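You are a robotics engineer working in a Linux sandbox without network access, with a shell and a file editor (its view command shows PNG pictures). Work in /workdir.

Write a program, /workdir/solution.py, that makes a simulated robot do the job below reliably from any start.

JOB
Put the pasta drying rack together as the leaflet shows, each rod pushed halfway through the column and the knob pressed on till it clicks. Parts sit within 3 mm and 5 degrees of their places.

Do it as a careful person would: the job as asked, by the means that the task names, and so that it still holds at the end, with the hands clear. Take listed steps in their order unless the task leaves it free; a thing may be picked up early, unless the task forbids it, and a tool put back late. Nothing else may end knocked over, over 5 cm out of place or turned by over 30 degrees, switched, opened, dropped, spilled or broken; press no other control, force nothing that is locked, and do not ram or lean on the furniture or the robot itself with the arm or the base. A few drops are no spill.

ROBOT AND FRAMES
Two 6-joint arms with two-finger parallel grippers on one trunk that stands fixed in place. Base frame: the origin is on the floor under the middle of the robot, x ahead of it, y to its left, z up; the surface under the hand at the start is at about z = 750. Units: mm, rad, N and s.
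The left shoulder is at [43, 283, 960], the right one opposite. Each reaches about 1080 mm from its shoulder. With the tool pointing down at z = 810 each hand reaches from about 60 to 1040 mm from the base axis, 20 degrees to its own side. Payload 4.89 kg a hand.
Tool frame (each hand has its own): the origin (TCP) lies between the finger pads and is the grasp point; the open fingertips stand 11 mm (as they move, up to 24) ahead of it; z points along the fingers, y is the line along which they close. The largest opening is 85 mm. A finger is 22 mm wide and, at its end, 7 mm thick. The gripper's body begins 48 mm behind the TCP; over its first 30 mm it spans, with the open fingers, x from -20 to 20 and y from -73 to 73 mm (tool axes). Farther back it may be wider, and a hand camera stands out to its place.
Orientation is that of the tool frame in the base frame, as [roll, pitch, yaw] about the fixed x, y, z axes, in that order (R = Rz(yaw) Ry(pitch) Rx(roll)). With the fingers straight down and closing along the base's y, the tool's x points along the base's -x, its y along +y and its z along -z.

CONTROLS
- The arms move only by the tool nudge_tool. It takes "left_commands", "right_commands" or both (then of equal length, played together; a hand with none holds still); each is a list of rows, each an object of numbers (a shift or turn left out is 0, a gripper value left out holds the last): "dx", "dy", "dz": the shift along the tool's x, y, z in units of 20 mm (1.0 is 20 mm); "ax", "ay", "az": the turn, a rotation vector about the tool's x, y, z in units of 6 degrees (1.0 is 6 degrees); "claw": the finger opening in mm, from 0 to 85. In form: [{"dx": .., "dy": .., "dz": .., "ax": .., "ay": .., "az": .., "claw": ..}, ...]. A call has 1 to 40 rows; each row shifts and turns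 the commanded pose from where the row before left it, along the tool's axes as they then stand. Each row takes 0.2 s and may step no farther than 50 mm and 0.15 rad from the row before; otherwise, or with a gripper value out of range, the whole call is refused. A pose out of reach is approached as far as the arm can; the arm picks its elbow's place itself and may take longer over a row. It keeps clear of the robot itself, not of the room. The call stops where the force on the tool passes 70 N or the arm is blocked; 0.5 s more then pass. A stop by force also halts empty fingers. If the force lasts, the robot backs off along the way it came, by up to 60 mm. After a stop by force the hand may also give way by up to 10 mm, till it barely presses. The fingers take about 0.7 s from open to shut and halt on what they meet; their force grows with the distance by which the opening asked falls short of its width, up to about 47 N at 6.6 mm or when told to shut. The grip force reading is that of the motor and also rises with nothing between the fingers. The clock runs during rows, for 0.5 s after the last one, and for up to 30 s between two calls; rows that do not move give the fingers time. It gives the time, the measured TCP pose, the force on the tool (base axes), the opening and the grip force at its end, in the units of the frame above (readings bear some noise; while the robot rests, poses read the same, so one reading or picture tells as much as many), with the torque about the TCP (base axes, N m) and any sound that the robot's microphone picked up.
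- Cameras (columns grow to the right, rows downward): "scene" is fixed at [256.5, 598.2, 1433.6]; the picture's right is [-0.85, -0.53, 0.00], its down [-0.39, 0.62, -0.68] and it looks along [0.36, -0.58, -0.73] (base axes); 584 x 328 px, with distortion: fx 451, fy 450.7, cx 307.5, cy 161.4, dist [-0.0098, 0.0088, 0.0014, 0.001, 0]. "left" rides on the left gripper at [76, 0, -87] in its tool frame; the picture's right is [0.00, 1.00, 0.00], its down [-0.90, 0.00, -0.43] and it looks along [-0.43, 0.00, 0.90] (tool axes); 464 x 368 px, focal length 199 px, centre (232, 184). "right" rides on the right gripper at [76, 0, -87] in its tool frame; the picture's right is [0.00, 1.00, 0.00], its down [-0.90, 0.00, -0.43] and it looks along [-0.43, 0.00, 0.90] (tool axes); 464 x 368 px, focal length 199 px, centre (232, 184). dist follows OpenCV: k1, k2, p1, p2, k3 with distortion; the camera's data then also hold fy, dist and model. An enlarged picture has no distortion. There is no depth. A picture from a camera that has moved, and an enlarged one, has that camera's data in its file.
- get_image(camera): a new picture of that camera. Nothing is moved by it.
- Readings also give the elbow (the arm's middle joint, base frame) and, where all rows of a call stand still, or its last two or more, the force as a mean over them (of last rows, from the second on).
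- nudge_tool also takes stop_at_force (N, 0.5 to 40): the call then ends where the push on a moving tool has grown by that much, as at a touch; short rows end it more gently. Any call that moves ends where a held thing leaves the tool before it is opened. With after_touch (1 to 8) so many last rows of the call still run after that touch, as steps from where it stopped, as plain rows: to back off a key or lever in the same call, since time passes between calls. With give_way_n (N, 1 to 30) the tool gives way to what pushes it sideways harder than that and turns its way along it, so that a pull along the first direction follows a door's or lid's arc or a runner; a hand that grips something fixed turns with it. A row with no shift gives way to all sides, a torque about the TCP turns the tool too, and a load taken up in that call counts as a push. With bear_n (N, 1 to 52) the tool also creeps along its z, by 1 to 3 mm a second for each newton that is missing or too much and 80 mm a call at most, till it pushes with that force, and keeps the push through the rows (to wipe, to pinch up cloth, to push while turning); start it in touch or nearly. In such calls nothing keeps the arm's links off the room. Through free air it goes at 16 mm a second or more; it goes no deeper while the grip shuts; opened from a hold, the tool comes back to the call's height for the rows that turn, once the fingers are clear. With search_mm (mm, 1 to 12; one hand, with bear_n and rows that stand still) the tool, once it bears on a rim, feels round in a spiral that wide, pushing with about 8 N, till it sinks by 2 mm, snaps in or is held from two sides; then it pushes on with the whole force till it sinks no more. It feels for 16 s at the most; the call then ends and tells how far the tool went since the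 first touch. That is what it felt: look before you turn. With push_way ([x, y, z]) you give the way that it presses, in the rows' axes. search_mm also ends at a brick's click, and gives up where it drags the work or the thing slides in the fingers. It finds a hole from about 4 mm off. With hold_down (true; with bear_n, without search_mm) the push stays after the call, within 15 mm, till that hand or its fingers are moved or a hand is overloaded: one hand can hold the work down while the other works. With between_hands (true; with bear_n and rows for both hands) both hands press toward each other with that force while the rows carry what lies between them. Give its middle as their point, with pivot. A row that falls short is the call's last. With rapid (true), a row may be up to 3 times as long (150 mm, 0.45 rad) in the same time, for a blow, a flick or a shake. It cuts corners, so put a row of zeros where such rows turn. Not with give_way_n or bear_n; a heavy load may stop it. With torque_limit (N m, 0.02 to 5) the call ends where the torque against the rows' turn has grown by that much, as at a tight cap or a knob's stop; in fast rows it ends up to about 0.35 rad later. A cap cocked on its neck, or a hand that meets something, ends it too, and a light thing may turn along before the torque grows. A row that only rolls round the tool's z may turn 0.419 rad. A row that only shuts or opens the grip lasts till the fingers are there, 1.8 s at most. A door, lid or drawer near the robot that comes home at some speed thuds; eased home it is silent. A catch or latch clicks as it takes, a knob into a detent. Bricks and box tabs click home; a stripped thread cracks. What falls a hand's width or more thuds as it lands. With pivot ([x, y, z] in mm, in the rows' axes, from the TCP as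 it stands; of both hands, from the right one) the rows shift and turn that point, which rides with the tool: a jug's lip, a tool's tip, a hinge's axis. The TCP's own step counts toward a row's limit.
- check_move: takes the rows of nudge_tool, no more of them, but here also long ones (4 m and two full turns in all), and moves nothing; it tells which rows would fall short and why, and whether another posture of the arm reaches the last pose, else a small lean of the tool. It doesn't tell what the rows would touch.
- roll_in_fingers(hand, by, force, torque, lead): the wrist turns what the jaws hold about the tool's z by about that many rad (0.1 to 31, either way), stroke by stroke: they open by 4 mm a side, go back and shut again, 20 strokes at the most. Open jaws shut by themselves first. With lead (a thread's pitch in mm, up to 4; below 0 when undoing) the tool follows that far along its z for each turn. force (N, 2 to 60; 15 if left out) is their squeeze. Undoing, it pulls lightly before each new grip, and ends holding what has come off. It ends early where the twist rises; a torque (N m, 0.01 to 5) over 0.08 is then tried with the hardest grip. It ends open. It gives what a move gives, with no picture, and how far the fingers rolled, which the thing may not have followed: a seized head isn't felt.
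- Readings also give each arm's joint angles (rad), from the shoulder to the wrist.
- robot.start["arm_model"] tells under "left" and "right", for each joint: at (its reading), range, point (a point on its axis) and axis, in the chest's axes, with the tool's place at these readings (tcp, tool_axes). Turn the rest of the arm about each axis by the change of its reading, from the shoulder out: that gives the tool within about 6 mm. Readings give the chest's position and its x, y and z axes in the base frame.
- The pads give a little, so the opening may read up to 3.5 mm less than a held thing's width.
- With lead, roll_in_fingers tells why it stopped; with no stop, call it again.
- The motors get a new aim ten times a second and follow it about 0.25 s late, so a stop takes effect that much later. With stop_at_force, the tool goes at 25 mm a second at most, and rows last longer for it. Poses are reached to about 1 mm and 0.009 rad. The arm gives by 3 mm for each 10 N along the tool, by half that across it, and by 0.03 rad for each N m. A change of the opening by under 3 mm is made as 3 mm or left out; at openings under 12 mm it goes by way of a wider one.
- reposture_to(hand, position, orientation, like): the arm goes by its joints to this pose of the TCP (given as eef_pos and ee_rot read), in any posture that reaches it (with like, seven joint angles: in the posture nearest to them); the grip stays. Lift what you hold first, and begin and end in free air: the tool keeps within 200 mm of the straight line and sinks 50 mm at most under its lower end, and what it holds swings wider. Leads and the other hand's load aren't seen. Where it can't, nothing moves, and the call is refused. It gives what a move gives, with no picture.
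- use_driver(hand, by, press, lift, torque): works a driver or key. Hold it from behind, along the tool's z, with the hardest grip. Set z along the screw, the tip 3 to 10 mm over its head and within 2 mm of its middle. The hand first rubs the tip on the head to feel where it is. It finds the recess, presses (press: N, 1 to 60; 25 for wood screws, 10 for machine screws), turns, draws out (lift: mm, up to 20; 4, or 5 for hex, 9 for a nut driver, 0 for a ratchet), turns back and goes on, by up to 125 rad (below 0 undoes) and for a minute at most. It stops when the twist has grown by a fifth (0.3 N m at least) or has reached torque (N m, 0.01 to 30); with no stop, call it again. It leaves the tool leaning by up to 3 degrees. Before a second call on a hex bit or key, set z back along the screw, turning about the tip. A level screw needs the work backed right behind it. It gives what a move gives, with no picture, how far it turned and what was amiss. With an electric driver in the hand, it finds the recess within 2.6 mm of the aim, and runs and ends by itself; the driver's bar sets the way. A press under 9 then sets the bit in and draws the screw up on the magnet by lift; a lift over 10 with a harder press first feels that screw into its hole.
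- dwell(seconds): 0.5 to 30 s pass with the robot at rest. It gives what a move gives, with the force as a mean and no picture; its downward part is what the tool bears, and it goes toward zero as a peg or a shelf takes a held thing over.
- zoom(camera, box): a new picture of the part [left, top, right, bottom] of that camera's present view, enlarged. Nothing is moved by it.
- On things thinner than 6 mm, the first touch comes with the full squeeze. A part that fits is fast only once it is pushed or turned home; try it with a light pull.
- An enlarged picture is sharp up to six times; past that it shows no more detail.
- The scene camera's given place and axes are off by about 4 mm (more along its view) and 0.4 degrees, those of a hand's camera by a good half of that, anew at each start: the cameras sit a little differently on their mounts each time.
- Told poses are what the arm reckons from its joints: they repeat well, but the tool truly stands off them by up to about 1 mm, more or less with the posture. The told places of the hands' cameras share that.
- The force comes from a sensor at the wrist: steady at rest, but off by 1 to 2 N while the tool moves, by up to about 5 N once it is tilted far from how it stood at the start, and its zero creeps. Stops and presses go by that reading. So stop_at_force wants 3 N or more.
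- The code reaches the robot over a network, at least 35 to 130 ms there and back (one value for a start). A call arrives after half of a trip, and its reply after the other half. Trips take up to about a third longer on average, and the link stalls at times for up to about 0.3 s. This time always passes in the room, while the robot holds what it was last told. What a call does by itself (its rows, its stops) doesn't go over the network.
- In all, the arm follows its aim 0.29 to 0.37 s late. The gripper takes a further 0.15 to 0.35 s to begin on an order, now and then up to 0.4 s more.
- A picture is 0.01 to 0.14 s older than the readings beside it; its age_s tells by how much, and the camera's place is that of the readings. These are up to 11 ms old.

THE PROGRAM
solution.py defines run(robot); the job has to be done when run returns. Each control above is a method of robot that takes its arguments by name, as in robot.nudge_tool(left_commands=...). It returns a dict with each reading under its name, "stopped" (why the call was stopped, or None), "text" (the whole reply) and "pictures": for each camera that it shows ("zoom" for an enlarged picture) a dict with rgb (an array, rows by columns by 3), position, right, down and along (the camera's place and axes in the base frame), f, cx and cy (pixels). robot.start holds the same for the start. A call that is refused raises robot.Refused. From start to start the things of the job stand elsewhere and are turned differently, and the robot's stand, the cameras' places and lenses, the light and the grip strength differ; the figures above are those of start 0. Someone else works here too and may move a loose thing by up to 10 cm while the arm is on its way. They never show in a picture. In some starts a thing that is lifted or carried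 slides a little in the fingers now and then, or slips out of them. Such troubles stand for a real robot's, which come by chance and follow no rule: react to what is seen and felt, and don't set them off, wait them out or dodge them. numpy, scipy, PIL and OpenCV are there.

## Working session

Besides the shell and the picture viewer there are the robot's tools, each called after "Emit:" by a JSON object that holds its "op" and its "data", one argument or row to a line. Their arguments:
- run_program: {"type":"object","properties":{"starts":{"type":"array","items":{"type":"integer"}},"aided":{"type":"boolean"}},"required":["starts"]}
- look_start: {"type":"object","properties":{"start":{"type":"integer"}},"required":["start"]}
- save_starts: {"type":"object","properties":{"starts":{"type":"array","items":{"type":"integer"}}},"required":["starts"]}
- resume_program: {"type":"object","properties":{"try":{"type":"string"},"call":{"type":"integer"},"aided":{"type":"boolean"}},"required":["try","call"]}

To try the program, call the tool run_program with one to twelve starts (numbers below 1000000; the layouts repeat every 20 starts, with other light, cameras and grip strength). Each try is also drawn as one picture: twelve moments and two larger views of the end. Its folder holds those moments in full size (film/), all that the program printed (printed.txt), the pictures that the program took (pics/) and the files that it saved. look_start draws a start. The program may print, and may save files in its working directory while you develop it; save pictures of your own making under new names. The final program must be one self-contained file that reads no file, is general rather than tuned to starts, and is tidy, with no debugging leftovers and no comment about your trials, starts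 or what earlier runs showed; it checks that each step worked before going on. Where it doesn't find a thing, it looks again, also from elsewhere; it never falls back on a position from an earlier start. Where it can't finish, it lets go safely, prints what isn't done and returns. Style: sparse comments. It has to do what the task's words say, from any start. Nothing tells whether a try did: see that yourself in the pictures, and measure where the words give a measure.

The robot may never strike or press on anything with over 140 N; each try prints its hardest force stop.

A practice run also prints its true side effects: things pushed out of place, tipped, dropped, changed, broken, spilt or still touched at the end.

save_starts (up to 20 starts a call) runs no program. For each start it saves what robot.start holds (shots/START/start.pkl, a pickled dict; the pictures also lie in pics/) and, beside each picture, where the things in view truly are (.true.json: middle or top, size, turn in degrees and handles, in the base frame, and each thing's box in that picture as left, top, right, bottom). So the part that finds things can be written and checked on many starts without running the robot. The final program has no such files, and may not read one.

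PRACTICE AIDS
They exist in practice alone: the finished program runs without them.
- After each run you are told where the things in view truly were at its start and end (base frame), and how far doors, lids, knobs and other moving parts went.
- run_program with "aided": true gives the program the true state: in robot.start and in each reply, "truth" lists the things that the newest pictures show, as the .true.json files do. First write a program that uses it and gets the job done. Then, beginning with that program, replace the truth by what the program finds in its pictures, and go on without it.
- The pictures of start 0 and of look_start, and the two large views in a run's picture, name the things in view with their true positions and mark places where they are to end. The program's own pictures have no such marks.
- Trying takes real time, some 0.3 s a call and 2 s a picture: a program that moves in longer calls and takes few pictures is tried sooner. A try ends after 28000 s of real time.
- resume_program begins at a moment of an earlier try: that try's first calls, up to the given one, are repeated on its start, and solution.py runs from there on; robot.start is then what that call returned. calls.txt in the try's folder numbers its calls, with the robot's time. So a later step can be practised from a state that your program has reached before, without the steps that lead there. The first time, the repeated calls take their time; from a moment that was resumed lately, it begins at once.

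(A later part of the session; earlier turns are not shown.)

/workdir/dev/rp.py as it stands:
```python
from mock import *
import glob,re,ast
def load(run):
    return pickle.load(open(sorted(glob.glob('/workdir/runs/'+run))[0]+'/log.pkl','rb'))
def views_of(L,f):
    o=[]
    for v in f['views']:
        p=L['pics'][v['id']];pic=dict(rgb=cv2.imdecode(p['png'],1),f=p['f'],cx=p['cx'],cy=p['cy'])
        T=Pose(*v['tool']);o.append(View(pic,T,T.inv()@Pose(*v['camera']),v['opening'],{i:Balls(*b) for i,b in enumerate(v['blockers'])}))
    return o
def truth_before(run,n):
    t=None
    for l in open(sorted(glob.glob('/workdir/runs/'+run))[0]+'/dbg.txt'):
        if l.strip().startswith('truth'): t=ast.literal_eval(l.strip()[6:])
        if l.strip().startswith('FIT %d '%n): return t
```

```bash
cd /workdir/dev; ls; cat h6.py; wc -l m*.py; cat build.sh
```

```text
bak15
bak22
base0.py
build.sh
core.py
dbg.py
e1.py
ed.py
fits.py
g10.py
g2.py
g3.py
g4.py
g5.py
g6.py
g7.py
g8.py
g9.py
geo.py
grip.pkl
h1.py
h2.py
h3.py
h4.py
h5.py
h6.py
h7.py
h8.py
h9.py
k59.py
lint.py
m0_head.py
m1_parts.py
m2_arm.py
m3_vision.py
m4_hand.py
m5_job.py
m5_old.txt
mock.py
mont.py
o1.py
o2.py
o3.py
o4.py
o5.py
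o6.py
o7.py
o8.py
off.py
p1.py
p2.py
p3.py
peek.py
rp.py
show.sh
sm.py
t1.py
t2.py
t3.py
tA.py
tC.py
tD.py
tH.py
tb.py
from rp import *
from multiprocessing import Pool
import mock
class H(Hand):
    def __init__(s): pass
    pose=None
class J(Job):
    def __init__(s): pass
    def put_back(s): pass
def one(a):
    run,i,old=a;L=load(run);f=L['fits'][i]
    h=H();h.part=ROD
    if old: wide,close=views_of(L,f);h.held=Pose([-52,0,42],frame(ROD_LEAN[2],-Z))
    else:
        v=f['views'][0];wide,close=views_of(L,dict(views=[v,dict(v,id=v['id']-1)]));g=wide.tool.inv()@Pose(*f['guess']);h.held=Pose([-52,0,42],frame(ROD_LEAN[2],-Z))
        tk=[x for x in L['fits'][:i] if x['where'].startswith('take')][-1];c=tk['views'][-1]['id']
        m=[m for m in L['moves'] if m['call']>c and m['rows'][0].get('claw')==0][0];T=Pose(m[m['hand']+'_eef_pos'],Rotation.from_euler('xyz',m[m['hand']+'_ee_rot']).as_matrix())
        held=T.inv()@Pose(*tk['got']);way=held.z*-np.sign(held.z[0]);h.held=Pose(held.p*[1,0,1],frame(way*[1,0,1],-Z))
    h.pose=wide.tool;h.look=lambda:wide;h0=h.held
    Q=[];G=Job.measure_rod.__globals__;s0=G['support']
    def s(*a):
        q=s0(*a)
        if len(a)==3: Q.append(q)
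        return q
    G['support']=s
    fh=h.find_held
    def fh2(*a):
        r=fh(*a);Q.append(r[1]);return r
    h.find_held=fh2
    try: J().measure_rod(h,close);e=''
    except Trouble: e='TROUBLE'
    G['support']=s0
    P=h.pose@h.held;t=truth_before(run,f['n']);tr=''
    if t:
        r=[np.array(x[1:4]) for x in t if x[0]==' rod']
        if r: d=P.inv()(min(r,key=lambda p:norm(p-P.p)));tr='truth %s'%d.round(1)
    return Q[0],Q[1],e,str(np.round(Q[2:4],2))+' %s %d tail %.2f close %.2f pitch %.1f moved %s %s %s'%(run,f['n'],Q[0],Q[1],np.degrees(np.arcsin(h.held.z[2])),h0.inv()(h.held.p).round(1),tr,e)
A=[]
for d in sorted(glob.glob('/workdir/runs/'+sys.argv[1]+'*')):
    r=d.split('/')[-1]
    try: L=load(r)
    except Exception: continue
    F=L['fits'] or []
    A+=[(r,i,1) for i,f in enumerate(F) if f['where'].startswith('measure_held<insert_rod') and len(f['views'])==2]
    A+=[(r,i,0) for i,f in enumerate(F) if '_held<measure_rod' in f['where'] and 'measure_rod' not in F[i-1]['where'] and L.get('moves')]
with Pool() as P: R=P.map(one,A)
print(len(R))
for a,b,e,s in R:
    if a<.65 or b<.65 or e: print(s)
   94 m0_head.py
  130 m1_parts.py
  160 m2_arm.py
  357 m3_vision.py
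  268 m4_hand.py
  841 m5_job.py
   31 mock.py
   11 mont.py
 1892 total
#!/bin/bash
# build.sh [final]
cd /workdir/dev
cat m0_head.py m1_parts.py m2_arm.py m3_vision.py m4_hand.py m5_job.py > core.py
if [ "$1" = final ]; then cp core.py ../solution.py; else cat core.py dbg.py > ../solution.py; fi
python3 -m py_compile ../solution.py && wc -l ../solution.py
```

```bash
cd /workdir/dev; cat m0_head.py m1_parts.py m2_arm.py
```

```text
"""Assembles the pasta drying rack: column into the foot, six rods from the bottom up, then the knob."""
from contextlib import suppress
from copy import copy
from functools import partial
from itertools import product

import cv2
import numpy as np
from scipy import ndimage
from scipy.spatial.distance import cdist
from scipy.spatial.transform import Rotation

X, Y, Z = np.eye(3)


def unit(v):
    v = np.asarray(v, float)
    return v / np.maximum(np.linalg.norm(v, axis=-1, keepdims=True), 1e-12)


def rot(vector):
    return Rotation.from_rotvec(vector).as_matrix()


def rotvec(matrix):
    return Rotation.from_matrix(matrix).as_rotvec()


def heading(angle):
    return np.array([np.cos(angle), np.sin(angle), 0.0])


def slanted(slant, bearing):
    return np.cos(slant) * Z + np.sin(slant) * heading(bearing)


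def circle(count):
    return np.arange(count) * 2 * np.pi / count


def azimuth(v):
    return float(np.arctan2(v[1], v[0]))


def wrap(angle, period=2 * np.pi):
    return (angle + period / 2) % period - period / 2


def between(a, b):
    return float(np.arccos(np.clip(unit(a) @ unit(b), -1, 1)))


def frame(z, x):
    z = unit(z)
    x = unit(x - z * (x @ z))
    return np.c_[x, np.cross(z, x), z]


norm, rad = np.linalg.norm, np.radians


class Pose:
    def __init__(self, p=(0, 0, 0), R=None):
        self.p = np.array(p, float)
        self.R = np.eye(3) if R is None else np.array(R, float)
        self.x, self.y, self.z = self.R.T

    def __matmul__(self, other):
        return Pose(self(other.p), self.R @ other.R)

    def __call__(self, points):
        return np.asarray(points, float) @ self.R.T + self.p

    def __add__(self, shift):
        return Pose(self.p + shift, self.R)

    def inv(self):
        return Pose(-self.p @ self.R, self.R.T)

    def back(self, distance):
        return self + -distance * self.z

    def apart(self, other, lever=100.0):
        return norm(self.p - other.p) + lever * norm(rotvec(self.R @ other.R.T))

    def turned(self, vector, about):
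        turn = rot(vector)
        return Pose(about + turn @ (self.p - about), turn @ self.R)

    def nudged(self, six):
        return self @ Pose(six[:3], rot(six[3:6]))

    def toward(self, other, share):
        return Pose(self.p + share * (other.p - self.p), rot(share * rotvec(other.R @ self.R.T)) @ self.R)


# ---------------------------------------------------------------- parts
# Turned parts have their axis along z. The column's origin is its shoulder, the foot's the mouth of its mortise.

TABLE = 750.0
FOOT_HALF, FOOT_THICK = 85.0, 24.0
MORTISE_ENDS = np.array([[(x, y, 0) for x in (-9.5, -8.5, 8.5, 9.5)] for y in range(-5, 6)])
COLUMN_RADIUS, COLUMN_TOP, PEG, TENON = 17.0, 260.0, 9.0, 20.0
ROD_HALF, ROD_RADIUS, ROD_RINGS, HOLE_RADIUS = 150.0, 5.0, 21.0, 5.25
HOLES = [Pose([0, 0, 140 + 20 * k], frame(heading(rad(105 + 30 * k)), Z)) for k in range(6)]
KNOB_BASE, KNOB_LYING = 19.0, rad(80)
KNOB_SEAT = Pose((COLUMN_TOP + KNOB_BASE) * Z)

COLUMN_PROFILE = np.array([(0, 0), (0, 17), (260, 17), (260, 5), (269, 4.8), (269, 0)])
ROD_PROFILE = np.array([(-150, 0), (-150, 3.2), (-145.5, 5), (145.5, 5), (150, 3.2), (150, 0)])
KNOB_PROFILE = np.array([(-19, 0), (-19, 13), (-11, 13), (-11, 12), (-7.5, 14.3), (-3, 16), (3.5, 16),
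                         (9.5, 12.8), (14, 8.2), (14, 0)])
TRAY_RAILS, TRAY_PITCH = 90.0, 40.0
LEAFLET_HALF, LEAFLET_SLOPE = 210.0, np.array([136.0, 0, 265.0])

MOUNT = Pose([75.8, 0, -86.6], frame(np.array([-0.4303, 0, 0.9027]), Y))
OPEN_GRIPPER_EDGES = np.array([
    (4.9, -42.5, 11.05, -6.4, -42.5, 11.0), (-10.25, -42.5, 6.6, -10.3, -42.5, -24.5),
    (9.6, -48.6, 10.4, 9.85, -44.7, 9.5), (16.7, -28.65, -49.5, 16.5, -20.4, -59.05),
    (10.15, -14.3, -47.8, 10.15, -7.8, -47.8), (10.3, -6.4, -48.3, 10.1, -1.05, -49.65),
    (7.6, -55.4, -5.3, 7.7, -55.4, -20.75), (7.3, -62.35, -31.35, 6.9, -68.05, -32.85),
    (12.4, -72.8, -36.9, 12.55, -73.45, -40.0), (11.05, -49.1, 6.8, 11.05, -49.15, 1.5)])


# An outline has one row for each edge point that the eye sees: its place, its tangent,
# and 1 where it belongs to a telling feature (an end, a hole) rather than to a long side.

def straight(a, b, spacing=5.0, telling=0):
    a, b = np.asarray(a, float), np.asarray(b, float)
    count = max(int(norm(b - a) / spacing), 2)
    points = a + np.outer((np.arange(count) + 0.5) / count, b - a)
    return np.c_[points, np.tile(np.r_[unit(b - a), telling], (count, 1))]


def ring(z, radius, count=36):
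    out = np.array([heading(a) for a in circle(count)])
    return np.c_[radius * out + z * Z, np.cross(Z, out), np.ones(count)]


def turned_outline(profile, eye, spacing):
    normals = unit(np.diff(profile, axis=0)[:, ::-1] * [-1, 1])
    parts = []
    for i, (nz, nr) in enumerate(normals):
        (z0, r0), (z1, r1) = profile[i:i + 2]
        graze = (nr * r0 - nz * (eye[2] - z0)) / max(nr * norm(eye[:2]), 1e-9)
        if abs(graze) < 1:
            for side in (-1, 1):
                out = heading(azimuth(eye) + side * np.arccos(graze))
                parts.append(straight(r0 * out + z0 * Z, r1 * out + z1 * Z, spacing, z1 - z0 < 20))
        pz, pr = normals[i - 1]
        if i and pr * nz - pz * nr > 0:
            rim = ring(z0, r0)
            outward = rim[:, :2] @ eye[:2] / r0 - r0
            before, after = pr * outward + pz * (eye[2] - z0) > 0, nr * outward + nz * (eye[2] - z0) > 0
            parts.append(rim[before | after if pr * nr + pz * nz < 0.2 else before ^ after])
    outline = np.vstack(parts)
    sight = outline[:, None, :3] + unit(eye - outline[:, :3])[:, None] * np.arange(1.0, 36, 1.5)[:, None]
    solid = np.interp(sight[..., 2], *profile.T, left=0, right=0)
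    return outline[(norm(sight[..., :2], axis=-1) > solid - 0.1).all(1)]


def rod_outline(eye):
    return turned_outline(ROD_PROFILE, eye, 4.0)


def rod_sides(eye):
    outline = rod_outline(eye)
    return outline[np.abs(outline[:, 2]) < ROD_HALF - 10]


def rod_tail(eye):
    outline = turned_outline(ROD_PROFILE, eye, 2.0)
    return outline[outline[:, 2] < -60]


def ringed_outline(eye):
    rings = np.vstack([ring(side * ROD_RINGS, ROD_RADIUS) for side in (-1, 1)])
    return np.vstack([rod_outline(eye), rings[unit(rings[:, :2]) @ unit(eye[:2]) > 0.5]])


def spokes_outline(eye):
    parts = [(hole, rod_outline(hole.inv()(eye))) for hole in HOLES]
    return np.vstack([np.c_[hole(rows[:, :3]), rows[:, 3:6] @ hole.R.T, rows[:, 6]][np.abs(rows[:, 2]) > 50]
                      for hole, rows in parts])


def knob_height(axis):
    return (KNOB_PROFILE @ [-axis[2], norm(axis[:2])]).max()


def knob_outline(eye):
    outline = turned_outline(KNOB_PROFILE, eye, 2.0)
    return np.vstack([outline, ring(-KNOB_BASE, 5.2, 16)]) if unit(eye + KNOB_BASE * Z)[2] < -0.4 else outline


def shaft_outline(eye):
    return turned_outline(COLUMN_PROFILE, eye, 4.0)


def column_outline(eye):
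    parts = [shaft_outline(eye)]
    for hole in HOLES:
        for side in (-1, 1):
            rim = ring(0, HOLE_RADIUS, 24)
            rim[:, 2] = side * np.sqrt(COLUMN_RADIUS ** 2 - rim[:, 1] ** 2)
            points = hole(rim[:, :3])
            rim[:, :6] = np.c_[points, unit(np.roll(points, 1, 0) - np.roll(points, -1, 0))]
            parts.append(rim[(unit(points * [1, 1, 0]) * unit(eye - points)).sum(1) > 0.4])
    return np.vstack(parts)


def foot_outline(eye):
    parts = []
    for out in (X, Y, -X, -Y):
        middle, along = (FOOT_HALF - 0.3) * out, (FOOT_HALF - 4) * np.cross(Z, out)
        if eye @ out > FOOT_HALF:
            middle = middle - FOOT_THICK * Z
        parts.append(straight(middle - along, middle + along, telling=1))
    return np.vstack(parts)


def gripper_outline(eye):
    edges = np.vstack([OPEN_GRIPPER_EDGES, OPEN_GRIPPER_EDGES * [1, -1, 1, 1, -1, 1]])
    return np.vstack([straight(*MOUNT.inv()(edge.reshape(2, 3)), norm(edge[3:] - edge[:3]) / 8.5, 1) for edge in edges])


# ---------------------------------------------------------------- arms

UPPER, FORE, WRIST_SIDE, WRIST_OUT, TOOL = 425.0, 392.0, 134.0, 100.0, 242.0
DOWN = frame(-Z, -X)


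class Trouble(Exception):
    pass


class Lost(Trouble):
    """A part has left the fingers."""


class Cramped(Trouble):
    """There is no room or reach for a move."""


class Solid:
    berth = 12.0


class Box(Solid):
    def __init__(self, pose, half):
        self.into, self.half = pose.inv(), np.asarray(half, float)

    def distance(self, points):
        over = np.moveaxis(np.abs(self.into(points)) - self.half, -1, 0).copy()
        return norm(np.maximum(over, 0), axis=0) + np.minimum(over.max(0), 0)


class Capsule(Solid):
    def __init__(self, ends, radius):
        self.ends, self.radius = ends, radius

    def distance(self, points):
        points, way = points - self.ends[0], self.ends[1] - self.ends[0]
        aside = points - np.clip(points @ way / (way @ way), 0, 1)[..., None] * way
        return np.sqrt(aside ** 2 @ np.ones(3)) - self.radius


class Balls(Solid):
    def __init__(self, centres, radii):
        self.centres, self.radii = centres.reshape(-1, 3), np.broadcast_to(radii, centres.shape[:-1]).ravel()

    def distance(self, points):
        return (cdist(points.reshape(-1, 3), self.centres) - self.radii).min(1).reshape(points.shape[:-1])


def beads(a, b, radius, count):
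    return np.c_[np.linspace(a, b, count), np.full(count, radius)]


def fingertip(opening):
    return np.sqrt(57.0 ** 2 - (opening / 2 - 6) ** 2) - 33


def gripper_balls(opening):
    y, tip = opening / 2, fingertip(opening)
    half = [(x, y + 4, tip - d, 5.5) for x in (-6, 6) for d in (5, 12)]
    half += [(0, y + 7, tip - 24, 11), (0, y + 10, tip - 38, 14), (0, y + 20, tip - 52, 17),
             (0, y / 2 + 38, tip / 2 - 60, 17), (0, 52, -70, 17), (0, 22, -66, 21), (0, 22, -90, 22)]
    half = np.array(half, float)
    middle = [(0, 0, -64, 19), (83, 0, -101, 23), (55, 0, -116, 11)]
    return np.vstack([half, half * [1, -1, 1, 1], middle, beads([0, 0, -130], [0, 0, -260], 45, 6)])


class Arm:
    """Kinematics of one arm, with the elbow up and the wrist unflipped."""

    def __init__(self, name, start):
        model = start["arm_model"][name]
        self.side = 1 if name == "right" else -1
        self.base = np.array(start["chest position"]) + model["point"][0]
        self.low, self.high = (np.delete(model["range"], 2, axis=0) + [0.08, -0.08]).T
        self.low[2], self.low[4], self.high[4] = 0.3, 0.25, 2.75

    def forward(self, q):
        q = np.atleast_2d(q)
        turn = self.side * q[:, 0]
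        out = np.c_[np.cos(turn), np.sin(turn), 0 * turn]
        inward = self.side * np.cross(Z, out)

        def pitched(angle):
            return np.sin(angle)[:, None] * out + np.cos(angle)[:, None] * Z

        pitch = q[:, 1] + q[:, 2] - q[:, 3] + np.pi / 2
        link = pitched(pitch)
        elbow = self.base + UPPER * pitched(q[:, 1])
        wrist = elbow + FORE * pitched(q[:, 1] + q[:, 2])
        knuckle = wrist + WRIST_SIDE * inward
        z = np.sin(q[:, 4:5]) * pitched(pitch + np.pi / 2) + np.cos(q[:, 4:5]) * inward
        x = -np.cos(q[:, 5:]) * link - self.side * np.sin(q[:, 5:]) * np.cross(z, link)
        limbs = [(self.base + 138 * inward, elbow + 138 * inward, 66, 7), (elbow, wrist, 52, 8),
                 (wrist - 15 * inward, knuckle, 46, 4), (knuckle - 20 * link, knuckle + 60 * link, 46, 3)]
        centres = np.concatenate([np.linspace(a, b, n, axis=1) for a, b, _, n in limbs], axis=1)
        radii = np.concatenate([np.full(n, r) for _, _, r, n in limbs])
        return knuckle + WRIST_OUT * link + TOOL * z, np.stack([x, np.cross(z, x), z], axis=2), centres, radii

    def poses(self, q):
        return [Pose(p, R) for p, R in zip(*self.forward(q)[:2])]

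    def solve(self, pose):
        d = pose.p - TOOL * pose.z - self.base
        if norm(d[:2]) < WRIST_SIDE + 60:
            return None
        turn = azimuth(d) - np.arcsin(self.side * WRIST_SIDE / norm(d[:2]))
        out, inward = heading(turn), self.side * heading(turn + np.pi / 2)
        pitch = np.arctan2(pose.z @ out, pose.z[2]) - np.pi / 2
        link = np.sin(pitch) * out + np.cos(pitch) * Z
        r, h = (d - WRIST_OUT * link) @ out, (d - WRIST_OUT * link)[2]
        bend = (r * r + h * h - UPPER ** 2 - FORE ** 2) / (2 * UPPER * FORE)
        if abs(bend) >= 1:
            return None
        q3 = np.arccos(bend)
        q2 = np.arctan2(r, h) - np.arctan2(FORE * np.sin(q3), UPPER + FORE * bend)
        q = np.array([self.side * turn, q2, q3, wrap(q2 + q3 + np.pi / 2 - pitch - 1.8) + 1.8,
                      between(pose.z, inward), self.side * np.arctan2(link @ pose.y, -link @ pose.x)])
        return q if self.allows(q) else None

    def allows(self, q):
        return bool(np.all((q > self.low) & (q < self.high)))

    def solve_all(self, poses):
        path = []
        for pose in poses:
            q = self.solve(pose)
            if q is None or (path and np.abs(q - path[-1]).max() > 1.0):
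                return None
            path.append(q)

    def balls(self, q, carried):
        p, R, centres, radii = self.forward(q)
        hand = p[:, None] + np.einsum("nij,kj->nki", R, carried[:, :3])
        return np.concatenate([centres, hand], axis=1), np.r_[radii, carried[:, 3]]

    @staticmethod
    def strain(q):
        q = np.atleast_2d(q)
        worst = (np.maximum(0.9 - q[:, 2], 0) + np.maximum(q[:, 2] - 2.5, 0)
                 + np.maximum(np.abs(q[:, 4] - 1.45) - 0.9, 0) + np.maximum(np.abs(q[:, 5]) - 2.6, 0))
        return float(worst.max())


def line(a, b, step, turn=0.12):
    count = int(np.ceil(max(norm(b.p - a.p) / step, norm(rotvec(b.R @ a.R.T)) / turn, 1e-6)))
    return [a.toward(b, (i + 1) / count) for i in range(count)]


def as_rows(start, poses):
    rows = []
    for pose in poses:
        step = start.inv() @ pose
        values = np.r_[step.p / 20, np.degrees(rotvec(step.R)) / 6]
        rows.append(dict(zip(("dx", "dy", "dz", "ax", "ay", "az"), map(float, values))))
        start = pose
    return rows
```

```bash
cd /workdir/dev; cat m3_vision.py
```

```text
# ---------------------------------------------------------------- seeing

def sample(image, uv):
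    uv = np.clip(uv, -1e4, 1e4).astype(np.float32)
    return cv2.remap(image, uv[..., 0], uv[..., 1], cv2.INTER_LINEAR, borderValue=0)


def doubled(normal):
    nx, ny = normal.T
    return np.c_[nx * nx - ny * ny, 2 * nx * ny]


class View:
    """A hand camera's picture, placed by the tool's reading and the camera's measured mount."""

    def __init__(self, picture, tool, mount, opening, blockers=()):
        self.rgb = picture["rgb"].astype(np.float32)
        self.tone = cv2.GaussianBlur(16 * np.sqrt(self.rgb + 10), (0, 0), 0.7)
        self.size = np.array(self.rgb.shape[1::-1])
        self.f, self.centre = picture["f"], np.array([picture["cx"], picture["cy"]]) - 0.5
        self.tool, self.camera, self.opening, self.blockers = tool, tool @ mount, opening, dict(blockers)
        self.fields = {}

    def project(self, points):
        local = self.camera.inv()(points)
        return self.centre + self.f * local[..., :2] / np.maximum(local[..., 2:], 1.0)

    def rays(self, uv):
        flat = (np.asarray(uv, float) - self.centre) / self.f
        return unit(flat @ self.camera.R[:, :2].T + self.camera.z)

    def on_level(self, uv, height):
        rays = self.rays(uv)
        return self.camera.p + rays * (height - self.camera.p[2]) / np.minimum(rays[..., 2:], -0.02)

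    def pixels(self):
        return np.stack(np.meshgrid(*map(np.arange, self.size)), axis=-1)

    def scale(self, point):
        return self.f / max((point - self.camera.p) @ self.camera.z, 30.0)

    def sees(self, points):
        uv = self.project(points)
        seen = ((uv > 3) & (uv < self.size - 4)).all(-1)
        eye, local = self.tool.inv()(self.camera.p), self.tool.inv()(points)
        tip, inner = fingertip(self.opening), self.opening / 2
        for x in (12, 0, -11):
            share = (x - eye[0]) / np.minimum(local[..., 0] - eye[0], -1e-6)
            y, z = (eye[i] + share * (local[..., i] - eye[i]) for i in (1, 2))
            gap = np.interp(z, [-80, tip - 42, tip - 37], [7, inner + 2, inner - 0.3])
            outer = inner + np.interp(tip - z, [0, 16, 34, 46, 70], [9, 15, 17, 40, 62])
            seen &= ~((share < 1) & (z < tip + 1) & ((np.abs(y) > gap) & (np.abs(y) < outer) | (z < -46)))
        return seen

    def clear(self, points):
        seen, sight = self.sees(points), points - self.camera.p
        for balls in self.blockers.values():
            centres = balls.centres - self.camera.p
            share = np.clip(sight @ centres.T / (sight ** 2).sum(1, keepdims=True), 0, 1)
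            seen &= (norm(share[..., None] * sight[:, None] - centres, axis=2) > balls.radii + 1.5).all(1)
        return seen

    def unblocked(self):
        mask = np.ones(self.size[::-1], np.uint8)
        for balls in self.blockers.values():
            for centre, radius in zip(balls.centres, balls.radii):
                if (centre - self.camera.p) @ self.camera.z > 30:
                    cv2.circle(mask, tuple(map(int, self.project(centre))), int(radius * self.scale(centre)) + 2, 0, -1)
        return mask > 0

    def without(self, name):
        view = copy(self)
        view.blockers = {key: balls for key, balls in self.blockers.items() if key != name}
        return view

    def visible(self, outline, pose):
        rows = outline(pose.inv()(self.camera.p))
        return rows[self.clear(pose(rows[:, :3]))]

    def contour(self, rows, pose):
        uv = self.project(pose(rows[:, :3]))
        along = unit(self.project(pose(rows[:, :3] + 0.1 * rows[:, 3:6])) - uv)
        return uv, along[:, ::-1] * [1, -1]

    def edge_field(self, blur):
        """Edge directions as doubled angles, so that clutter averages out when blurred."""
        if blur not in self.fields:
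            gy, gx = np.gradient(self.tone, axis=(0, 1))
            xx, yy, xy = (gx * gx).sum(2), (gy * gy).sum(2), (gx * gy).sum(2)
            field = np.dstack([xx - yy, 2 * xy]) / (xx + yy + 50)[..., None]
            self.fields[blur] = cv2.GaussianBlur(field, (0, 0), blur) * np.float32(np.hypot(1, blur / 1.5))
        return self.fields[blur]

    def edges(self, uv, normal, span):
        steps = np.arange(-span - 1, span + 1.01, 0.5)
        across = uv[:, None] + steps[:, None] * normal[:, None]
        along = (normal[:, ::-1] * [1, -1])[:, None]
        shade = sum(sample(self.tone, np.clip(across + k * along, 0, self.size - 1)) for k in (-1, 0, 1)) / 3
        slope = norm(ndimage.gaussian_filter1d(shade, 1.2, axis=1, order=1, mode="nearest"), axis=2) * 2
        a, b, c = slope[:, :-2], slope[:, 1:-1], slope[:, 2:]
        peaks = np.where((b >= a) & (b > c) & (b > 2.5), b ** 0.7 * np.exp(-0.7 * (steps[1:-1] / span) ** 2), 0)
        peak = np.arange(len(uv)), peaks.argmax(1)
        offset = steps[1:-1][peak[1]] + np.clip(0.25 * (a - c)[peak] / np.minimum((a - 2 * b + c)[peak], -1e-6), -1, 1)
        found = uv + offset[:, None] * normal
        grain = unit(sample(self.edge_field(1), found[None])[0])
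        return found, (peaks[peak] > 0) & ((grain * doubled(normal)).sum(1) > 0.6)


class GripperView(View):
    def sees(self, points):
        return np.ones(points.shape[:-1], bool)


def best(results):
    return max(results, key=lambda result: result[1])


def scatter(guess, changes, points):
    turns = Rotation.from_rotvec(changes[:, 3:]).as_matrix()
    return guess(points @ turns.transpose(0, 2, 1) + changes[:, None, :3])


def evolve(score, reach, count):
    random = np.random.default_rng(0)
    changes = np.vstack([np.zeros(6), random.uniform(-1, 1, (count, 6)), random.normal(0, 0.2, (count // 4, 6))])
    for spread in (0.2, 0.1, 0.05, 0.025, 0.012):
        scores = score(changes * reach, spread) - 0.01 * (changes ** 2).sum(1)
        elite = changes[np.argsort(-scores)[:20]]
        changes = np.vstack([elite, np.repeat(elite, 20, 0) + random.normal(0, spread, (400, 6))])
    return elite[0] * reach, scores.max()


def search(views, outline, guess, reach, pivot=None, count=2000):
    """The pose within reach (mm and degrees, in the pivot's axes) whose outline lies best on edges."""
    reach, pivot = np.r_[reach[:3], rad(reach[3:])], pivot or guess
    back, marks = pivot.inv() @ guess, []
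    for view in views:
        rows = view.visible(outline, guess)
        if len(rows) > 5:
            wanted = doubled(view.contour(rows, guess)[1])
            telling = rows[:, 6] > 0
            weight = np.where(telling, 1 / max(telling.sum(), 25), 1 / max((~telling).sum(), 25))
            points = back(rows[:, :3])
            swing = norm(view.project(scatter(pivot, np.diag(reach), points)) - view.project(pivot(points)), axis=2)
            marks.append((view, points, wanted * (weight / weight.sum())[:, None], np.median(swing, axis=1).max()))

    def score(changes, spread):
        total = np.zeros(len(changes))
        for view, points, wanted, swing in marks:
            field = view.edge_field(int(np.clip(round(0.6 * spread * swing), 1, 4)))
            total += (sample(field, view.project(scatter(pivot, changes, points))) * wanted).sum((1, 2))
        return total / len(views)

    change, top = evolve(score, reach, count)
    return pivot.nudged(change) @ back, top


def fit(views, outline, guess, reach, pivot=None, count=2000):
    """Searches, then settles on the edges. Gives the pose and its support."""
    pivot = pivot or guess
    back = pivot.inv() @ guess
    start = pivot.inv() @ search(views, outline, guess, reach, pivot, count)[0] @ back.inv()
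    # Pictures from other postures than the last may be off by the arm's own error.
    slack = [0.6 * v.scale(pivot.p) if norm(v.camera.p - views[-1].camera.p) > 2 else 1e-3 for v in views]
    sigma = np.maximum(np.r_[np.array(reach[:3]) / 2, rad(reach[3:]) / 2, np.repeat(slack, 2)], 1e-6)
    x = np.r_[start.p, rotvec(start.R), np.zeros(2 * len(views))]

    def misses(x, marks):
        pose = pivot.nudged(x) @ back
        return [((view.project(pose(rows[:, :3])) + x[6 + 2 * i:8 + 2 * i] - found) * normal).sum(1) + 99 * ~seen
                for i, view, rows, found, normal, seen in marks]

    for span in (4.0, 2.5, 2.0):
        pose, marks = pivot.nudged(x) @ back, []
        for i, view in enumerate(views):
            rows = view.visible(outline, pose)
            if len(rows) < 8:
                return pose, 0.0
            uv, normal = view.contour(rows, pose)
            found, seen = view.edges(uv + x[6 + 2 * i:8 + 2 * i], normal, span)
            marks.append((i, view, rows, found, normal, seen))
        miss = np.concatenate(misses(x, marks))
        slope = np.array([np.concatenate(misses(x + d, marks)) - miss for d in np.diag(sigma) * 0.01]).T * 100
        step = np.zeros(len(x))
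        for _ in range(12):
            weight = 250 / max(len(miss), 60) / (1 + ((miss + slope @ step) / (0.35 * span)) ** 2) ** 2
            step = -np.linalg.solve((slope.T * weight) @ slope + np.eye(len(x)), (slope.T * weight) @ miss + x / sigma)
        x = x + step * sigma
    pose = pivot.nudged(x) @ back
    return pose, support(views, outline, pose, x[6:].reshape(-1, 2))


def support(views, outline, pose, shifts=(0,)):
    """The share of the outline that lies on edges: of its telling features or of its sides, whichever is less."""
    hits, telling = [], []
    for view, shift in zip(views, shifts):
        rows = view.visible(outline, pose)
        if len(rows) < 8:
            return 0.0
        uv, normal = view.contour(rows, pose)
        found, seen = view.edges(uv + shift, normal, 2.0)
        hits.append(seen & (norm(found - uv - shift, axis=1) < max(1.2, 0.5 * view.scale(pose.p))))
        telling.append(rows[:, 6] > 0)
    hits, telling = np.concatenate(hits), np.concatenate(telling)
    return float(min(hits[group].mean() for group in (telling, ~telling) if group.sum() > 3))


def greenness(view):
    r, g, b = cv2.split(cv2.GaussianBlur(view.rgb, (0, 0), 1))
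    return (g > 1.1 * r + 3) & (b > 0.9 * r) & (b < 1.25 * g)


def table_outline(views):
    points = []
    for view in views:
        ground = view.on_level(view.pixels(), TABLE)
        green = ndimage.binary_opening(greenness(view) & (norm(ground[..., :2], axis=-1) < 1500), iterations=3)
        labels, _ = ndimage.label(green)
        points.append(ground[green & (np.bincount(labels.ravel())[labels] > 2500)][::5, :2])
    points = np.vstack(points).astype(np.float32)
    if len(points) < 100:
        raise Trouble("the table is not in sight")
    return cv2.convexHull(points)[:, 0].astype(float)


def bare_spots(view):
    grid = np.array([(x, y, TABLE) for x in range(350, 900, 30) for y in range(-690, 700, 30)])
    around = grid[:, None] + [radius * heading(angle) for radius in (25, 50, 75) for angle in circle(16)]
    return grid[sample(greenness(view).astype(np.float32), view.project(around)).mean(1) > 0.95]


def depth_inside(polygon, points):
    sides = unit(np.roll(polygon, -1, 0) - polygon)
    inward = sides[:, ::-1] * [-1, 1]
    return (points[..., :2] @ inward.T - (polygon * inward).sum(1)).min(-1)


def leaflet_border(margin):
    up, rows = unit(LEAFLET_SLOPE), np.linspace(0.05, 0.95, 12)[:, None]
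    across = (2 * rows - 1) * LEAFLET_HALF * Y
    return np.stack([across - margin * up, rows * LEAFLET_SLOPE + (LEAFLET_HALF + margin) * Y,
                     rows * LEAFLET_SLOPE - (LEAFLET_HALF + margin) * Y, across + LEAFLET_SLOPE + margin * up])


def find_leaflet(views):
    guess = Pose([900, 0, TABLE])
    pale = []
    for view in views:
        rgb = cv2.medianBlur(view.rgb, 5)
        tint = np.ptp(rgb, axis=2) / (rgb.max(2) + 1)
        paper = np.clip((rgb.min(2) - 70) / 50, 0, 1) * np.clip((0.3 - tint) / 0.1, 0, 1) * ~greenness(view)
        pale.append(((paper - 0.5) * view.sees(view.camera.p + 400 * view.rays(view.pixels()))).astype(np.float32))

    def score(changes, spread):
        total = np.zeros(len(changes))
        for margin, weight in ((-50, 0.4), (-12, 0.6), (12, -1.0)):
            points = scatter(guess, changes, leaflet_border(margin).reshape(-1, 3))
            for view, paper in zip(views, pale):
                total += weight * sample(cv2.GaussianBlur(paper, (0, 0), 20 * spread + 1), view.project(points)).mean(1)
        return 4 * total / len(views)

    change, top = evolve(score, np.array([250, 450, 0, 0, 0, 0.5]), 5000)
    return guess.nudged(change) if top > 1.2 else None


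def find_bars(view, usable, height, length, width):
    """Pale rectangles that lie level at that height, best first, as (score, middle, direction)."""
    thin = width < 20
    shade = (view.rgb[..., 0] + view.rgb[..., 2]) / 2 if thin else view.rgb[..., 0]
    layers = np.dstack([np.where(usable, shade, 0), np.where(usable, shade, 255)]).astype(np.float32)
    cell = 2.0 if thin else 3.0
    inset, outset = (round(d / cell) for d in (max(width / 2 - 14, 0), width / 2 + 5 + width / 14))
    span = round(length / cell) | 1

    def scan(middle, half, yaw):
        axes = rot(Z * yaw)
        extent = np.ceil(np.abs(axes[:2, :2].T) @ half / cell).astype(int)
        corner = middle - cell * axes[:, :2] @ extent
        lens = np.array([[view.f, 0, view.centre[0]], [0, view.f, view.centre[1]], [0, 0, 1]])
        warp = lens @ view.camera.R.T @ np.c_[cell * axes[:, :2], corner - view.camera.p]
        inner, outer = cv2.split(cv2.warpPerspective(layers, warp, tuple(2 * extent + 1),
                                                     flags=cv2.INTER_LINEAR | cv2.WARP_INVERSE_MAP))
        inner = cv2.dilate(inner, np.ones((3, 1))) if thin else cv2.erode(inner, np.ones((5, 3)))
        step = np.minimum(*(np.roll(inner, s * inset, 0) - np.roll(outer, s * outset, 0) for s in (-1, 1)))
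        ridge = np.maximum(step, 0) ** 2 / (step ** 2 + 500)
        within, around = (cv2.blur(ridge, (n, 3), borderType=cv2.BORDER_CONSTANT) * n for n in (span, span + 30))
        score = (2 * within - around) / span
        rows, columns = np.nonzero((score > 0.3) & (score == cv2.dilate(score, np.ones((9, 41)))))
        return [(score[r, c], corner + cell * axes[:, :2] @ [c, r], yaw) for r, c in zip(rows, columns)]

    ground = view.on_level(view.pixels()[usable], height)
    if len(ground) < 100:
        return []
    low, high = ground.min(0), ground.max(0)
    coarse = rad(2.5 if thin else 5)
    hits = [hit for yaw in np.arange(0, np.pi, coarse) for hit in scan((low + high) / 2, (high - low)[:2] / 2 + 9, yaw)]
    bars = []
    for _, middle, yaw in sorted(hits, key=lambda hit: -hit[0]):
        if len(bars) < 9 and all(norm(np.cross(middle - m, d)) > width + 2 or norm(middle - m) > length / 2
                                 or abs(heading(yaw) @ d) < 0.97 for _, m, d in bars):
            near = [hit for turn in np.linspace(-0.6, 0.6, 7) * coarse
                    for hit in scan(middle, np.full(2, length / 2 + 60), yaw + turn)
                    if norm(np.cross(hit[1] - middle, heading(yaw))) < 8]
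            if near:
                score, middle, yaw = max(near, key=lambda hit: hit[0])
                bars.append((score, middle, heading(yaw)))
    return sorted(bars, key=lambda bar: -bar[0])


def red_blobs(view, usable):
    """Red patches as large as the knob, best first, as (score, place in the picture)."""
    r, g, b = cv2.split(cv2.GaussianBlur(view.rgb, (0, 0), 0.8))
    glaring = (r > 225) & (r > g + 25) & (np.abs(g - b) < 0.45 * (r - g))
    red = ((r > 1.6 * g + 8) & (np.abs(g - b) < 0.3 * (r - g)) | glaring) & usable
    blobs = []
    for contour in cv2.findContours(red.astype(np.uint8), cv2.RETR_EXTERNAL, cv2.CHAIN_APPROX_NONE)[0]:
        m = cv2.moments(cv2.convexHull(contour))
        if m["m00"] > 15:
            uv = np.array([m["m10"], m["m01"]]) / m["m00"]
            size = m["m00"] * (view.rays(uv) @ view.camera.z) / (850 * view.scale(view.on_level(uv, TABLE + 22)) ** 2)
            if 0.3 < size < 1.8:
                blobs.append((1 - abs(np.log(size)), uv))
    return sorted(blobs, key=lambda blob: -blob[0])


def find_knob(views):
    """The knob's pose and its support, from two close pictures. It may stand, lie or be upside down."""
    blobs = [red_blobs(view, True) for view in views]
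    if not all(blobs):
        return None, 0.0
    middle = crossing([view.camera.p for view in views], [view.rays(blob[0][1]) for view, blob in zip(views, blobs)])
    results = []
    for axis in [Z, -Z] + [slanted(KNOB_LYING, bearing) for bearing in circle(12)]:
        guess = Pose(np.maximum(middle + 2 * axis, [-np.inf, -np.inf, TABLE + knob_height(axis)]), frame(axis, X + 0.1 * Z))
        results.append(search(views, knob_outline, guess, (4, 4, 6, 0, 0, 15), Pose(guess.p), 800))
    knob, _ = best(results)
    return fit(views, knob_outline, knob, (2, 2, 2, 0, 0, 10), Pose(knob.p))


def find_rings(view, rod):
    """The point midway between the two dark rings of a rod that lies along that line, or None."""
    step = 0.25
    along, gap = np.arange(-ROD_HALF, ROD_HALF, step), round(ROD_RINGS / step)
    arc = ROD_RADIUS * np.array([heading(azimuth(rod.inv()(view.camera.p)) + a) for a in np.linspace(-0.8, 0.8, 13)])
    skin = rod(arc[:, None] + np.outer(along, Z))
    shade = sample(view.tone, view.project(skin)).mean((0, 2))
    dark = np.minimum(np.roll(shade, 6), np.roll(shade, -6)) - shade
    vote = np.where(view.clear(skin[6]), np.sqrt(np.maximum(dark, 3)) - 3, 0)
    score = ndimage.gaussian_filter1d(np.roll(vote, gap) + np.roll(vote, -gap), 1) - np.abs(along) / 150
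    return rod(along[score.argmax()] * Z) if score.max() > 0.3 else None


def crossing(origins, rays):
    flats = [np.eye(3) - np.outer(ray, ray) for ray in rays]
    return np.linalg.solve(sum(flats), sum(flat @ origin for flat, origin in zip(flats, origins)))
```

```bash
cd /workdir/dev; cat m4_hand.py
```

```text
# ---------------------------------------------------------------- hands

class Part:
    """A kind of part: its outline, its width in the fingers, its bulk as balls and how it looks from above."""

    def __init__(self, name, outline, width, balls, bar=None):
        self.name, self.outline, self.width, self.balls, self.bar = name, outline, width, balls, bar
        self.middle = balls[:, :3].mean(0)

    def at(self, pose):
        return Balls(pose(self.balls[:, :3]), self.balls[:, 3])

    def solid(self, pose):
        return Capsule(pose(self.balls[[0, -1], :3]), self.balls[0, 3])


ROD_REST, COLUMN_REST = TABLE + 25, TABLE + 33
FOOT = Part("foot", foot_outline, 170, np.zeros((1, 4)), (TABLE + FOOT_THICK, 170, 170))
COLUMN = Part("column", column_outline, 34, beads(-3 * Z, 252 * Z, 17, 24), (COLUMN_REST, 275, 34))
ROD = Part("rod", rod_outline, 10, beads(-145 * Z, 145 * Z, 5, 42), (ROD_REST, 300, 10))
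KNOB = Part("knob", knob_outline, 32, beads(-3 * Z, 0 * Z, 16, 2))
CLUTTER = Box(Pose([800, 0, TABLE]), [600, 900, 50])
APPROACH, LIFT, SPARE, ARM_BERTH = 60.0, 55 * Z, 18.0, 30.0
BEZIER = np.array([((1 - t) ** 3, 3 * t * (1 - t) ** 2, 3 * t * t * (1 - t), t ** 3) for t in np.linspace(0, 1, 41)])


def berths(things):
    return np.array([[thing.berth] for thing in things + [Solid]])


class Hand:
    def __init__(self, cell, name):
        self.cell, self.name, self.arm = cell, name, Arm(name, cell.reading)
        self.aim = self.haven = self.pose
        self.plain, self.mount = cell.reading["pictures"][name], MOUNT
        self.other = self.part = self.held = self.source = self.pinch = None

    def read(self, key):
        return np.array(self.cell.reading[f"{self.name}_{key}"], float)

    @property
    def pose(self):
        return Pose(self.read("eef_pos"), Rotation.from_euler("xyz", self.read("ee_rot")).as_matrix())

    @property
    def joints(self):
        return np.delete(self.read("joint angles"), 2)

    @property
    def opening(self):
        return float(np.clip(self.read("grip_width"), 0, 85))

    def shape(self, part=None, held=None):
        part, held = part or self.part, held or self.held
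        if part is None:
            return gripper_balls(self.opening)
        return np.vstack([gripper_balls(part.width), np.c_[held(part.balls[:, :3]), part.balls[:, 3]]])

    def bulk(self, poses=None, shape=None):
        path = self.joints if poses is None else self.arm.solve_all(poses)
        return Balls(*self.arm.balls(path, self.shape() if shape is None else shape))

    def obstacles(self, skip=()):
        things = {**self.cell.things, "arm": self.other.bulk()}
        things["arm"].berth = ARM_BERTH
        return [thing for name, thing in things.items() if not name.startswith(tuple(skip))]

    def gaps(self, path, shape, things):
        """For each thing, and for the arm itself, the free room at each posture."""
        centres, radii = self.arm.balls(path, shape)
        gaps = [(thing.distance(centres) - 1.15 * radii).min(1) for thing in things]
        front = np.flatnonzero(shape[:, 2] > -140) - len(shape)
        own = norm(centres[:, front, None] - centres[:, None, :14], axis=-1) - radii[front, None] - radii[:14]
        return np.array(gaps + [own.min((1, 2))])

    def cost(self, poses, shape, things):
        path = self.arm.solve_all(poses)
        if path is None:
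            return np.inf
        gaps = self.gaps(path, shape, things) / berths(things)
        return np.inf if gaps.min() < 0 else 2 * self.arm.strain(path) + np.exp(-gaps.min(1)).sum()

    def detour(self, pose):
        q = self.arm.solve(pose)
        return np.inf if q is None else 0.1 * norm(q - self.joints)

    def rate(self, path, shape, things):
        """By how much the path lacks room, its price, and how crowded each of its postures is."""
        gaps, (p, R) = self.gaps(path, shape, things), self.arm.forward(path)[:2]
        steps = norm(np.diff(p, axis=0), axis=1)
        gone = np.r_[0, np.cumsum(steps)]
        needed = np.minimum(gaps[:, :1] + 0.2 * gone, gaps[:, -1:] + 0.2 * (gone[-1] - gone)) - 2
        lack = np.maximum(np.minimum(needed, 1.5 * berths(things)) - gaps, 0).max(1).sum()
        risk = crowding = np.exp(-np.maximum(gaps, 0) / berths(things)).sum(0)
        if self.part:
            risk = crowding + self.cell.fall_risk(p + R @ self.held(self.part.middle))
        price = (risk[1:] + 0.1) @ (steps / 100 + norm(np.diff(path, axis=0), axis=1))
        return lack + 1000 * (not self.arm.allows(path[1:])), price, crowding

    def route(self, goal):
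        """A curve in joint angles that keeps well off everything, and what is carried over the table."""
        ends = [self.arm.solve(self.aim), self.arm.solve(goal)]
        if ends[0] is None:
            ends[0] = self.joints
        if ends[1] is None:
            raise Cramped(f"the {self.name} arm cannot reach there")
        shape, things, random = self.shape(), self.obstacles() + [CLUTTER], self.cell.random

        def swerve(q, boldness):
            via = self.arm.poses(q + random.normal(0, 0.3 * boldness, 6) * [0.5, 0.4, 0.5, 1, 1, 1])[0]
            lifted = self.arm.solve(via + random.uniform(0, 300) * np.sqrt(boldness) * Z)
            return q if lifted is None else q + (lifted - q) * random.uniform(1, 1 + boldness)

        vias, (lack, price, crowding) = ends, (np.inf, np.inf, None)
        for count in range(900):
            if count > 40 and count % 2:
                tried = vias + random.normal(0, random.uniform(0.03, 0.25), (2, 6))
            else:
                tried = [swerve(q, min(count / 40, 1)) for q in ends]
            rating = self.rate(BEZIER @ [ends[0], *tried, ends[1]], shape, things)
            if rating[:2] < (lack, price):
                vias, (lack, price, crowding) = tried, rating
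            if not lack and (count > (240 if self.part else 90) or crowding.mean() < 0.05 and not self.part):
                return BEZIER @ [ends[0], *vias, ends[1]], crowding
        raise Cramped(f"no free way for the {self.name} arm")

    def send(self, rows, **options):
        self.cell.reading = self.cell.robot.nudge_tool(**{f"{self.name}_commands": rows}, **options)
        self.cell.sounds += str(self.cell.reading.get("heard") or "")
        if self.cell.reading["stopped"]:
            self.other.settle()
        return not self.cell.reading["stopped"]

    def settle(self):
        if self.pose.apart(self.aim) > 3:
            self.aim = self.pose

    def play(self, poses, **options):
        poses = poses + poses[-1:] * 2
        for first in range(0, len(poses), 40):
            batch = poses[first:first + 40]
            if not self.send(as_rows(self.aim, batch), **options):
                passed = [pose for a, b in zip([self.aim] + batch, batch) for pose in [a] + line(a, b, 0.5, 0.005)]
                self.aim = min(passed, key=self.pose.apart)
                self.check_grip()
                return False
            self.aim = batch[-1]
        self.check_grip()
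        return True

    def slide(self, goal, step=12.0, feel=None):
        """Straight move. With feel it ends at that force and tells whether it got through."""
        if feel:
            return self.play(line(self.aim, goal, min(step, 5.0), 0.04), stop_at_force=feel)
        if not self.play(line(self.aim, goal, step, 0.06)):
            raise Trouble(f"the {self.name} arm was stopped")
        return True

    def travel(self, goal):
        path, crowding = self.route(goal)
        poses = self.arm.poses(path)
        effort = [max(norm(b.p - a.p) / 36, norm(rotvec(b.R @ a.R.T)) / 0.12) for a, b in zip(poses, poses[1:])]
        effort = np.r_[0, np.cumsum(effort * np.clip(1 + 3 * crowding[1:], 1.5 if self.part else 1, 2))]
        count = int(effort[-1]) + 4
        pace = np.cumsum(np.minimum(np.minimum(np.arange(count) + 1, count - np.arange(count)), 4))
        marks = np.interp(pace[:-1] / pace[-1] * effort[-1], effort, np.arange(len(poses)))
        steps = [poses[int(m)].toward(poses[min(int(m) + 1, len(poses) - 1)], m % 1) for m in marks]
        try:
            arrived = self.play(steps + [goal])
        finally:
            self.settle()
            self.haven = self.aim
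        if not arrived or self.pose.apart(goal) > 25:
            raise Trouble(f"the {self.name} arm did not get through")

    def bring(self, point, target, along=None):
        """Shifts until that point of the tool reads as at the target, since the arm follows its aim only coarsely."""
        for _ in range(3):
            miss = target - self.pose(point)
            if along is not None:
                miss = (miss @ along) * along
            if norm(miss) < 0.7:
                return
            self.slide(self.aim + 0.8 * miss)

    def claw(self, opening):
        if opening:
            self.part = None
        if abs(opening - self.opening) > 3:
            self.send([{"claw": opening}, {}, {}])

    def release(self, part):
        self.claw(part.width + SPARE)
        self.haven = self.aim.back(APPROACH)
        self.slide(self.haven)

    def grips(self, part):
        return -4.5 < self.opening - part.width < 3

    def check_grip(self):
        if self.part and not self.grips(self.part):
            part, self.part = self.part, None
            self.cell.note_dropped(part, self.pose(self.held(part.middle)))
            raise Lost(f"the {part.name} has slipped out of the fingers")

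    def find_held(self, views, outline, play, swings):
        """Where the part is now, and how sure that is: it may have slid, or swung about the line between the pads."""
        grip, results = self.pose.back(-12), []
        for swing, slide, turn in [(0, 3, 2)] + [(swing, 15, 8) for swing in swings]:
            guess = (self.pose @ self.held).turned(rad(swing) * grip.y, grip.p)
            pose, _ = search(views, outline, guess, (slide, 1.2, slide, play, turn, play), grip, 1500)
            pose, quality = fit(views, outline, pose, (3, 0.6, 3, play, 2 + play, play), grip, 300)
            results.append((pose, quality - 0.002 * abs(swing) - 0.003 * slide))
        return best(results)

    def park(self):
        rest = Pose([480, -480 * self.arm.side, 1080], DOWN)
        if self.pose.apart(rest) > 10:
            self.travel(rest)

    def picture(self):
        self.plain = self.cell.robot.get_image(camera=self.name)["pictures"][self.name]
        return self.plain

    def view(self, picture):
        blockers = {name: part.at(self.cell.rack @ pose) for name, (part, pose) in self.cell.fitted.items()}
        blockers["arm"] = self.other.bulk(shape=gripper_balls(self.other.opening))
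        return View(picture, self.pose, self.mount, self.opening, blockers)

    def look(self):
        return self.view(self.picture())

    def zoom(self, points, margin):
        view, points = self.view(self.plain), np.atleast_2d(points)
        uv = np.clip(view.project(points), 0, view.size)
        extent = np.ptp(uv, axis=0) + 2 * margin * view.scale(points.mean(0))
        half = view.size * np.clip((extent / view.size).max(), 1 / 6, 1) / 2
        middle = np.clip((uv.min(0) + uv.max(0)) / 2, half, view.size - half)
        box = [int(round(edge)) for edge in np.r_[middle - half, middle + half]]
        return self.view(self.cell.robot.zoom(camera=self.name, box=box)["pictures"]["zoom"])

    def calibrate(self, pictures):
        views = [GripperView(picture, Pose(), MOUNT, 85) for picture in pictures]
        seen, _ = fit(views, gripper_outline, MOUNT, (5, 5, 9, 0.35, 0.35, 0.35), count=3000)
        self.mount = MOUNT @ seen.inv() @ MOUNT

    def peer(self, points, distance, slants=(0, 20, 35), bearings=circle(8), elsewhere=False):
        """Takes the camera to where it has the points in the clear part of its picture."""
        if self.pinch:
            self.cell.unsteady()
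        things, shape, options = self.obstacles() + [CLUTTER], gripper_balls(85), []
        screens = self.obstacles(skip=("table", "foot", "board", "tray", "rod", "knob", "fitted"))
        points = np.atleast_2d(points)
        for slant in rad(slants):
            for bearing in bearings if slant else [0]:
                way = slanted(slant, bearing)
                eye = points.mean(0) + distance * way
                sights = np.linspace(points, eye, 40)[5:]
                hidden = np.min([thing.distance(sights) for thing in screens], axis=(0, 1)) < 20
                price = abs(slant - rad(slants[0])) + hidden.sum() + 2 * (elsewhere and norm(eye - self.pose(MOUNT.p)) < 120)
                for spin in circle(8):
                    R = frame(-way, heading(spin)) @ rot(Y * rad(10))
                    pose = Pose(eye - R @ MOUNT.p, R)
                    options.append((price + self.detour(pose) + self.cost([pose], shape, things), pose))
        self.travel(self.cell.cheapest(options, "to look from"))
        self.claw(85)
```

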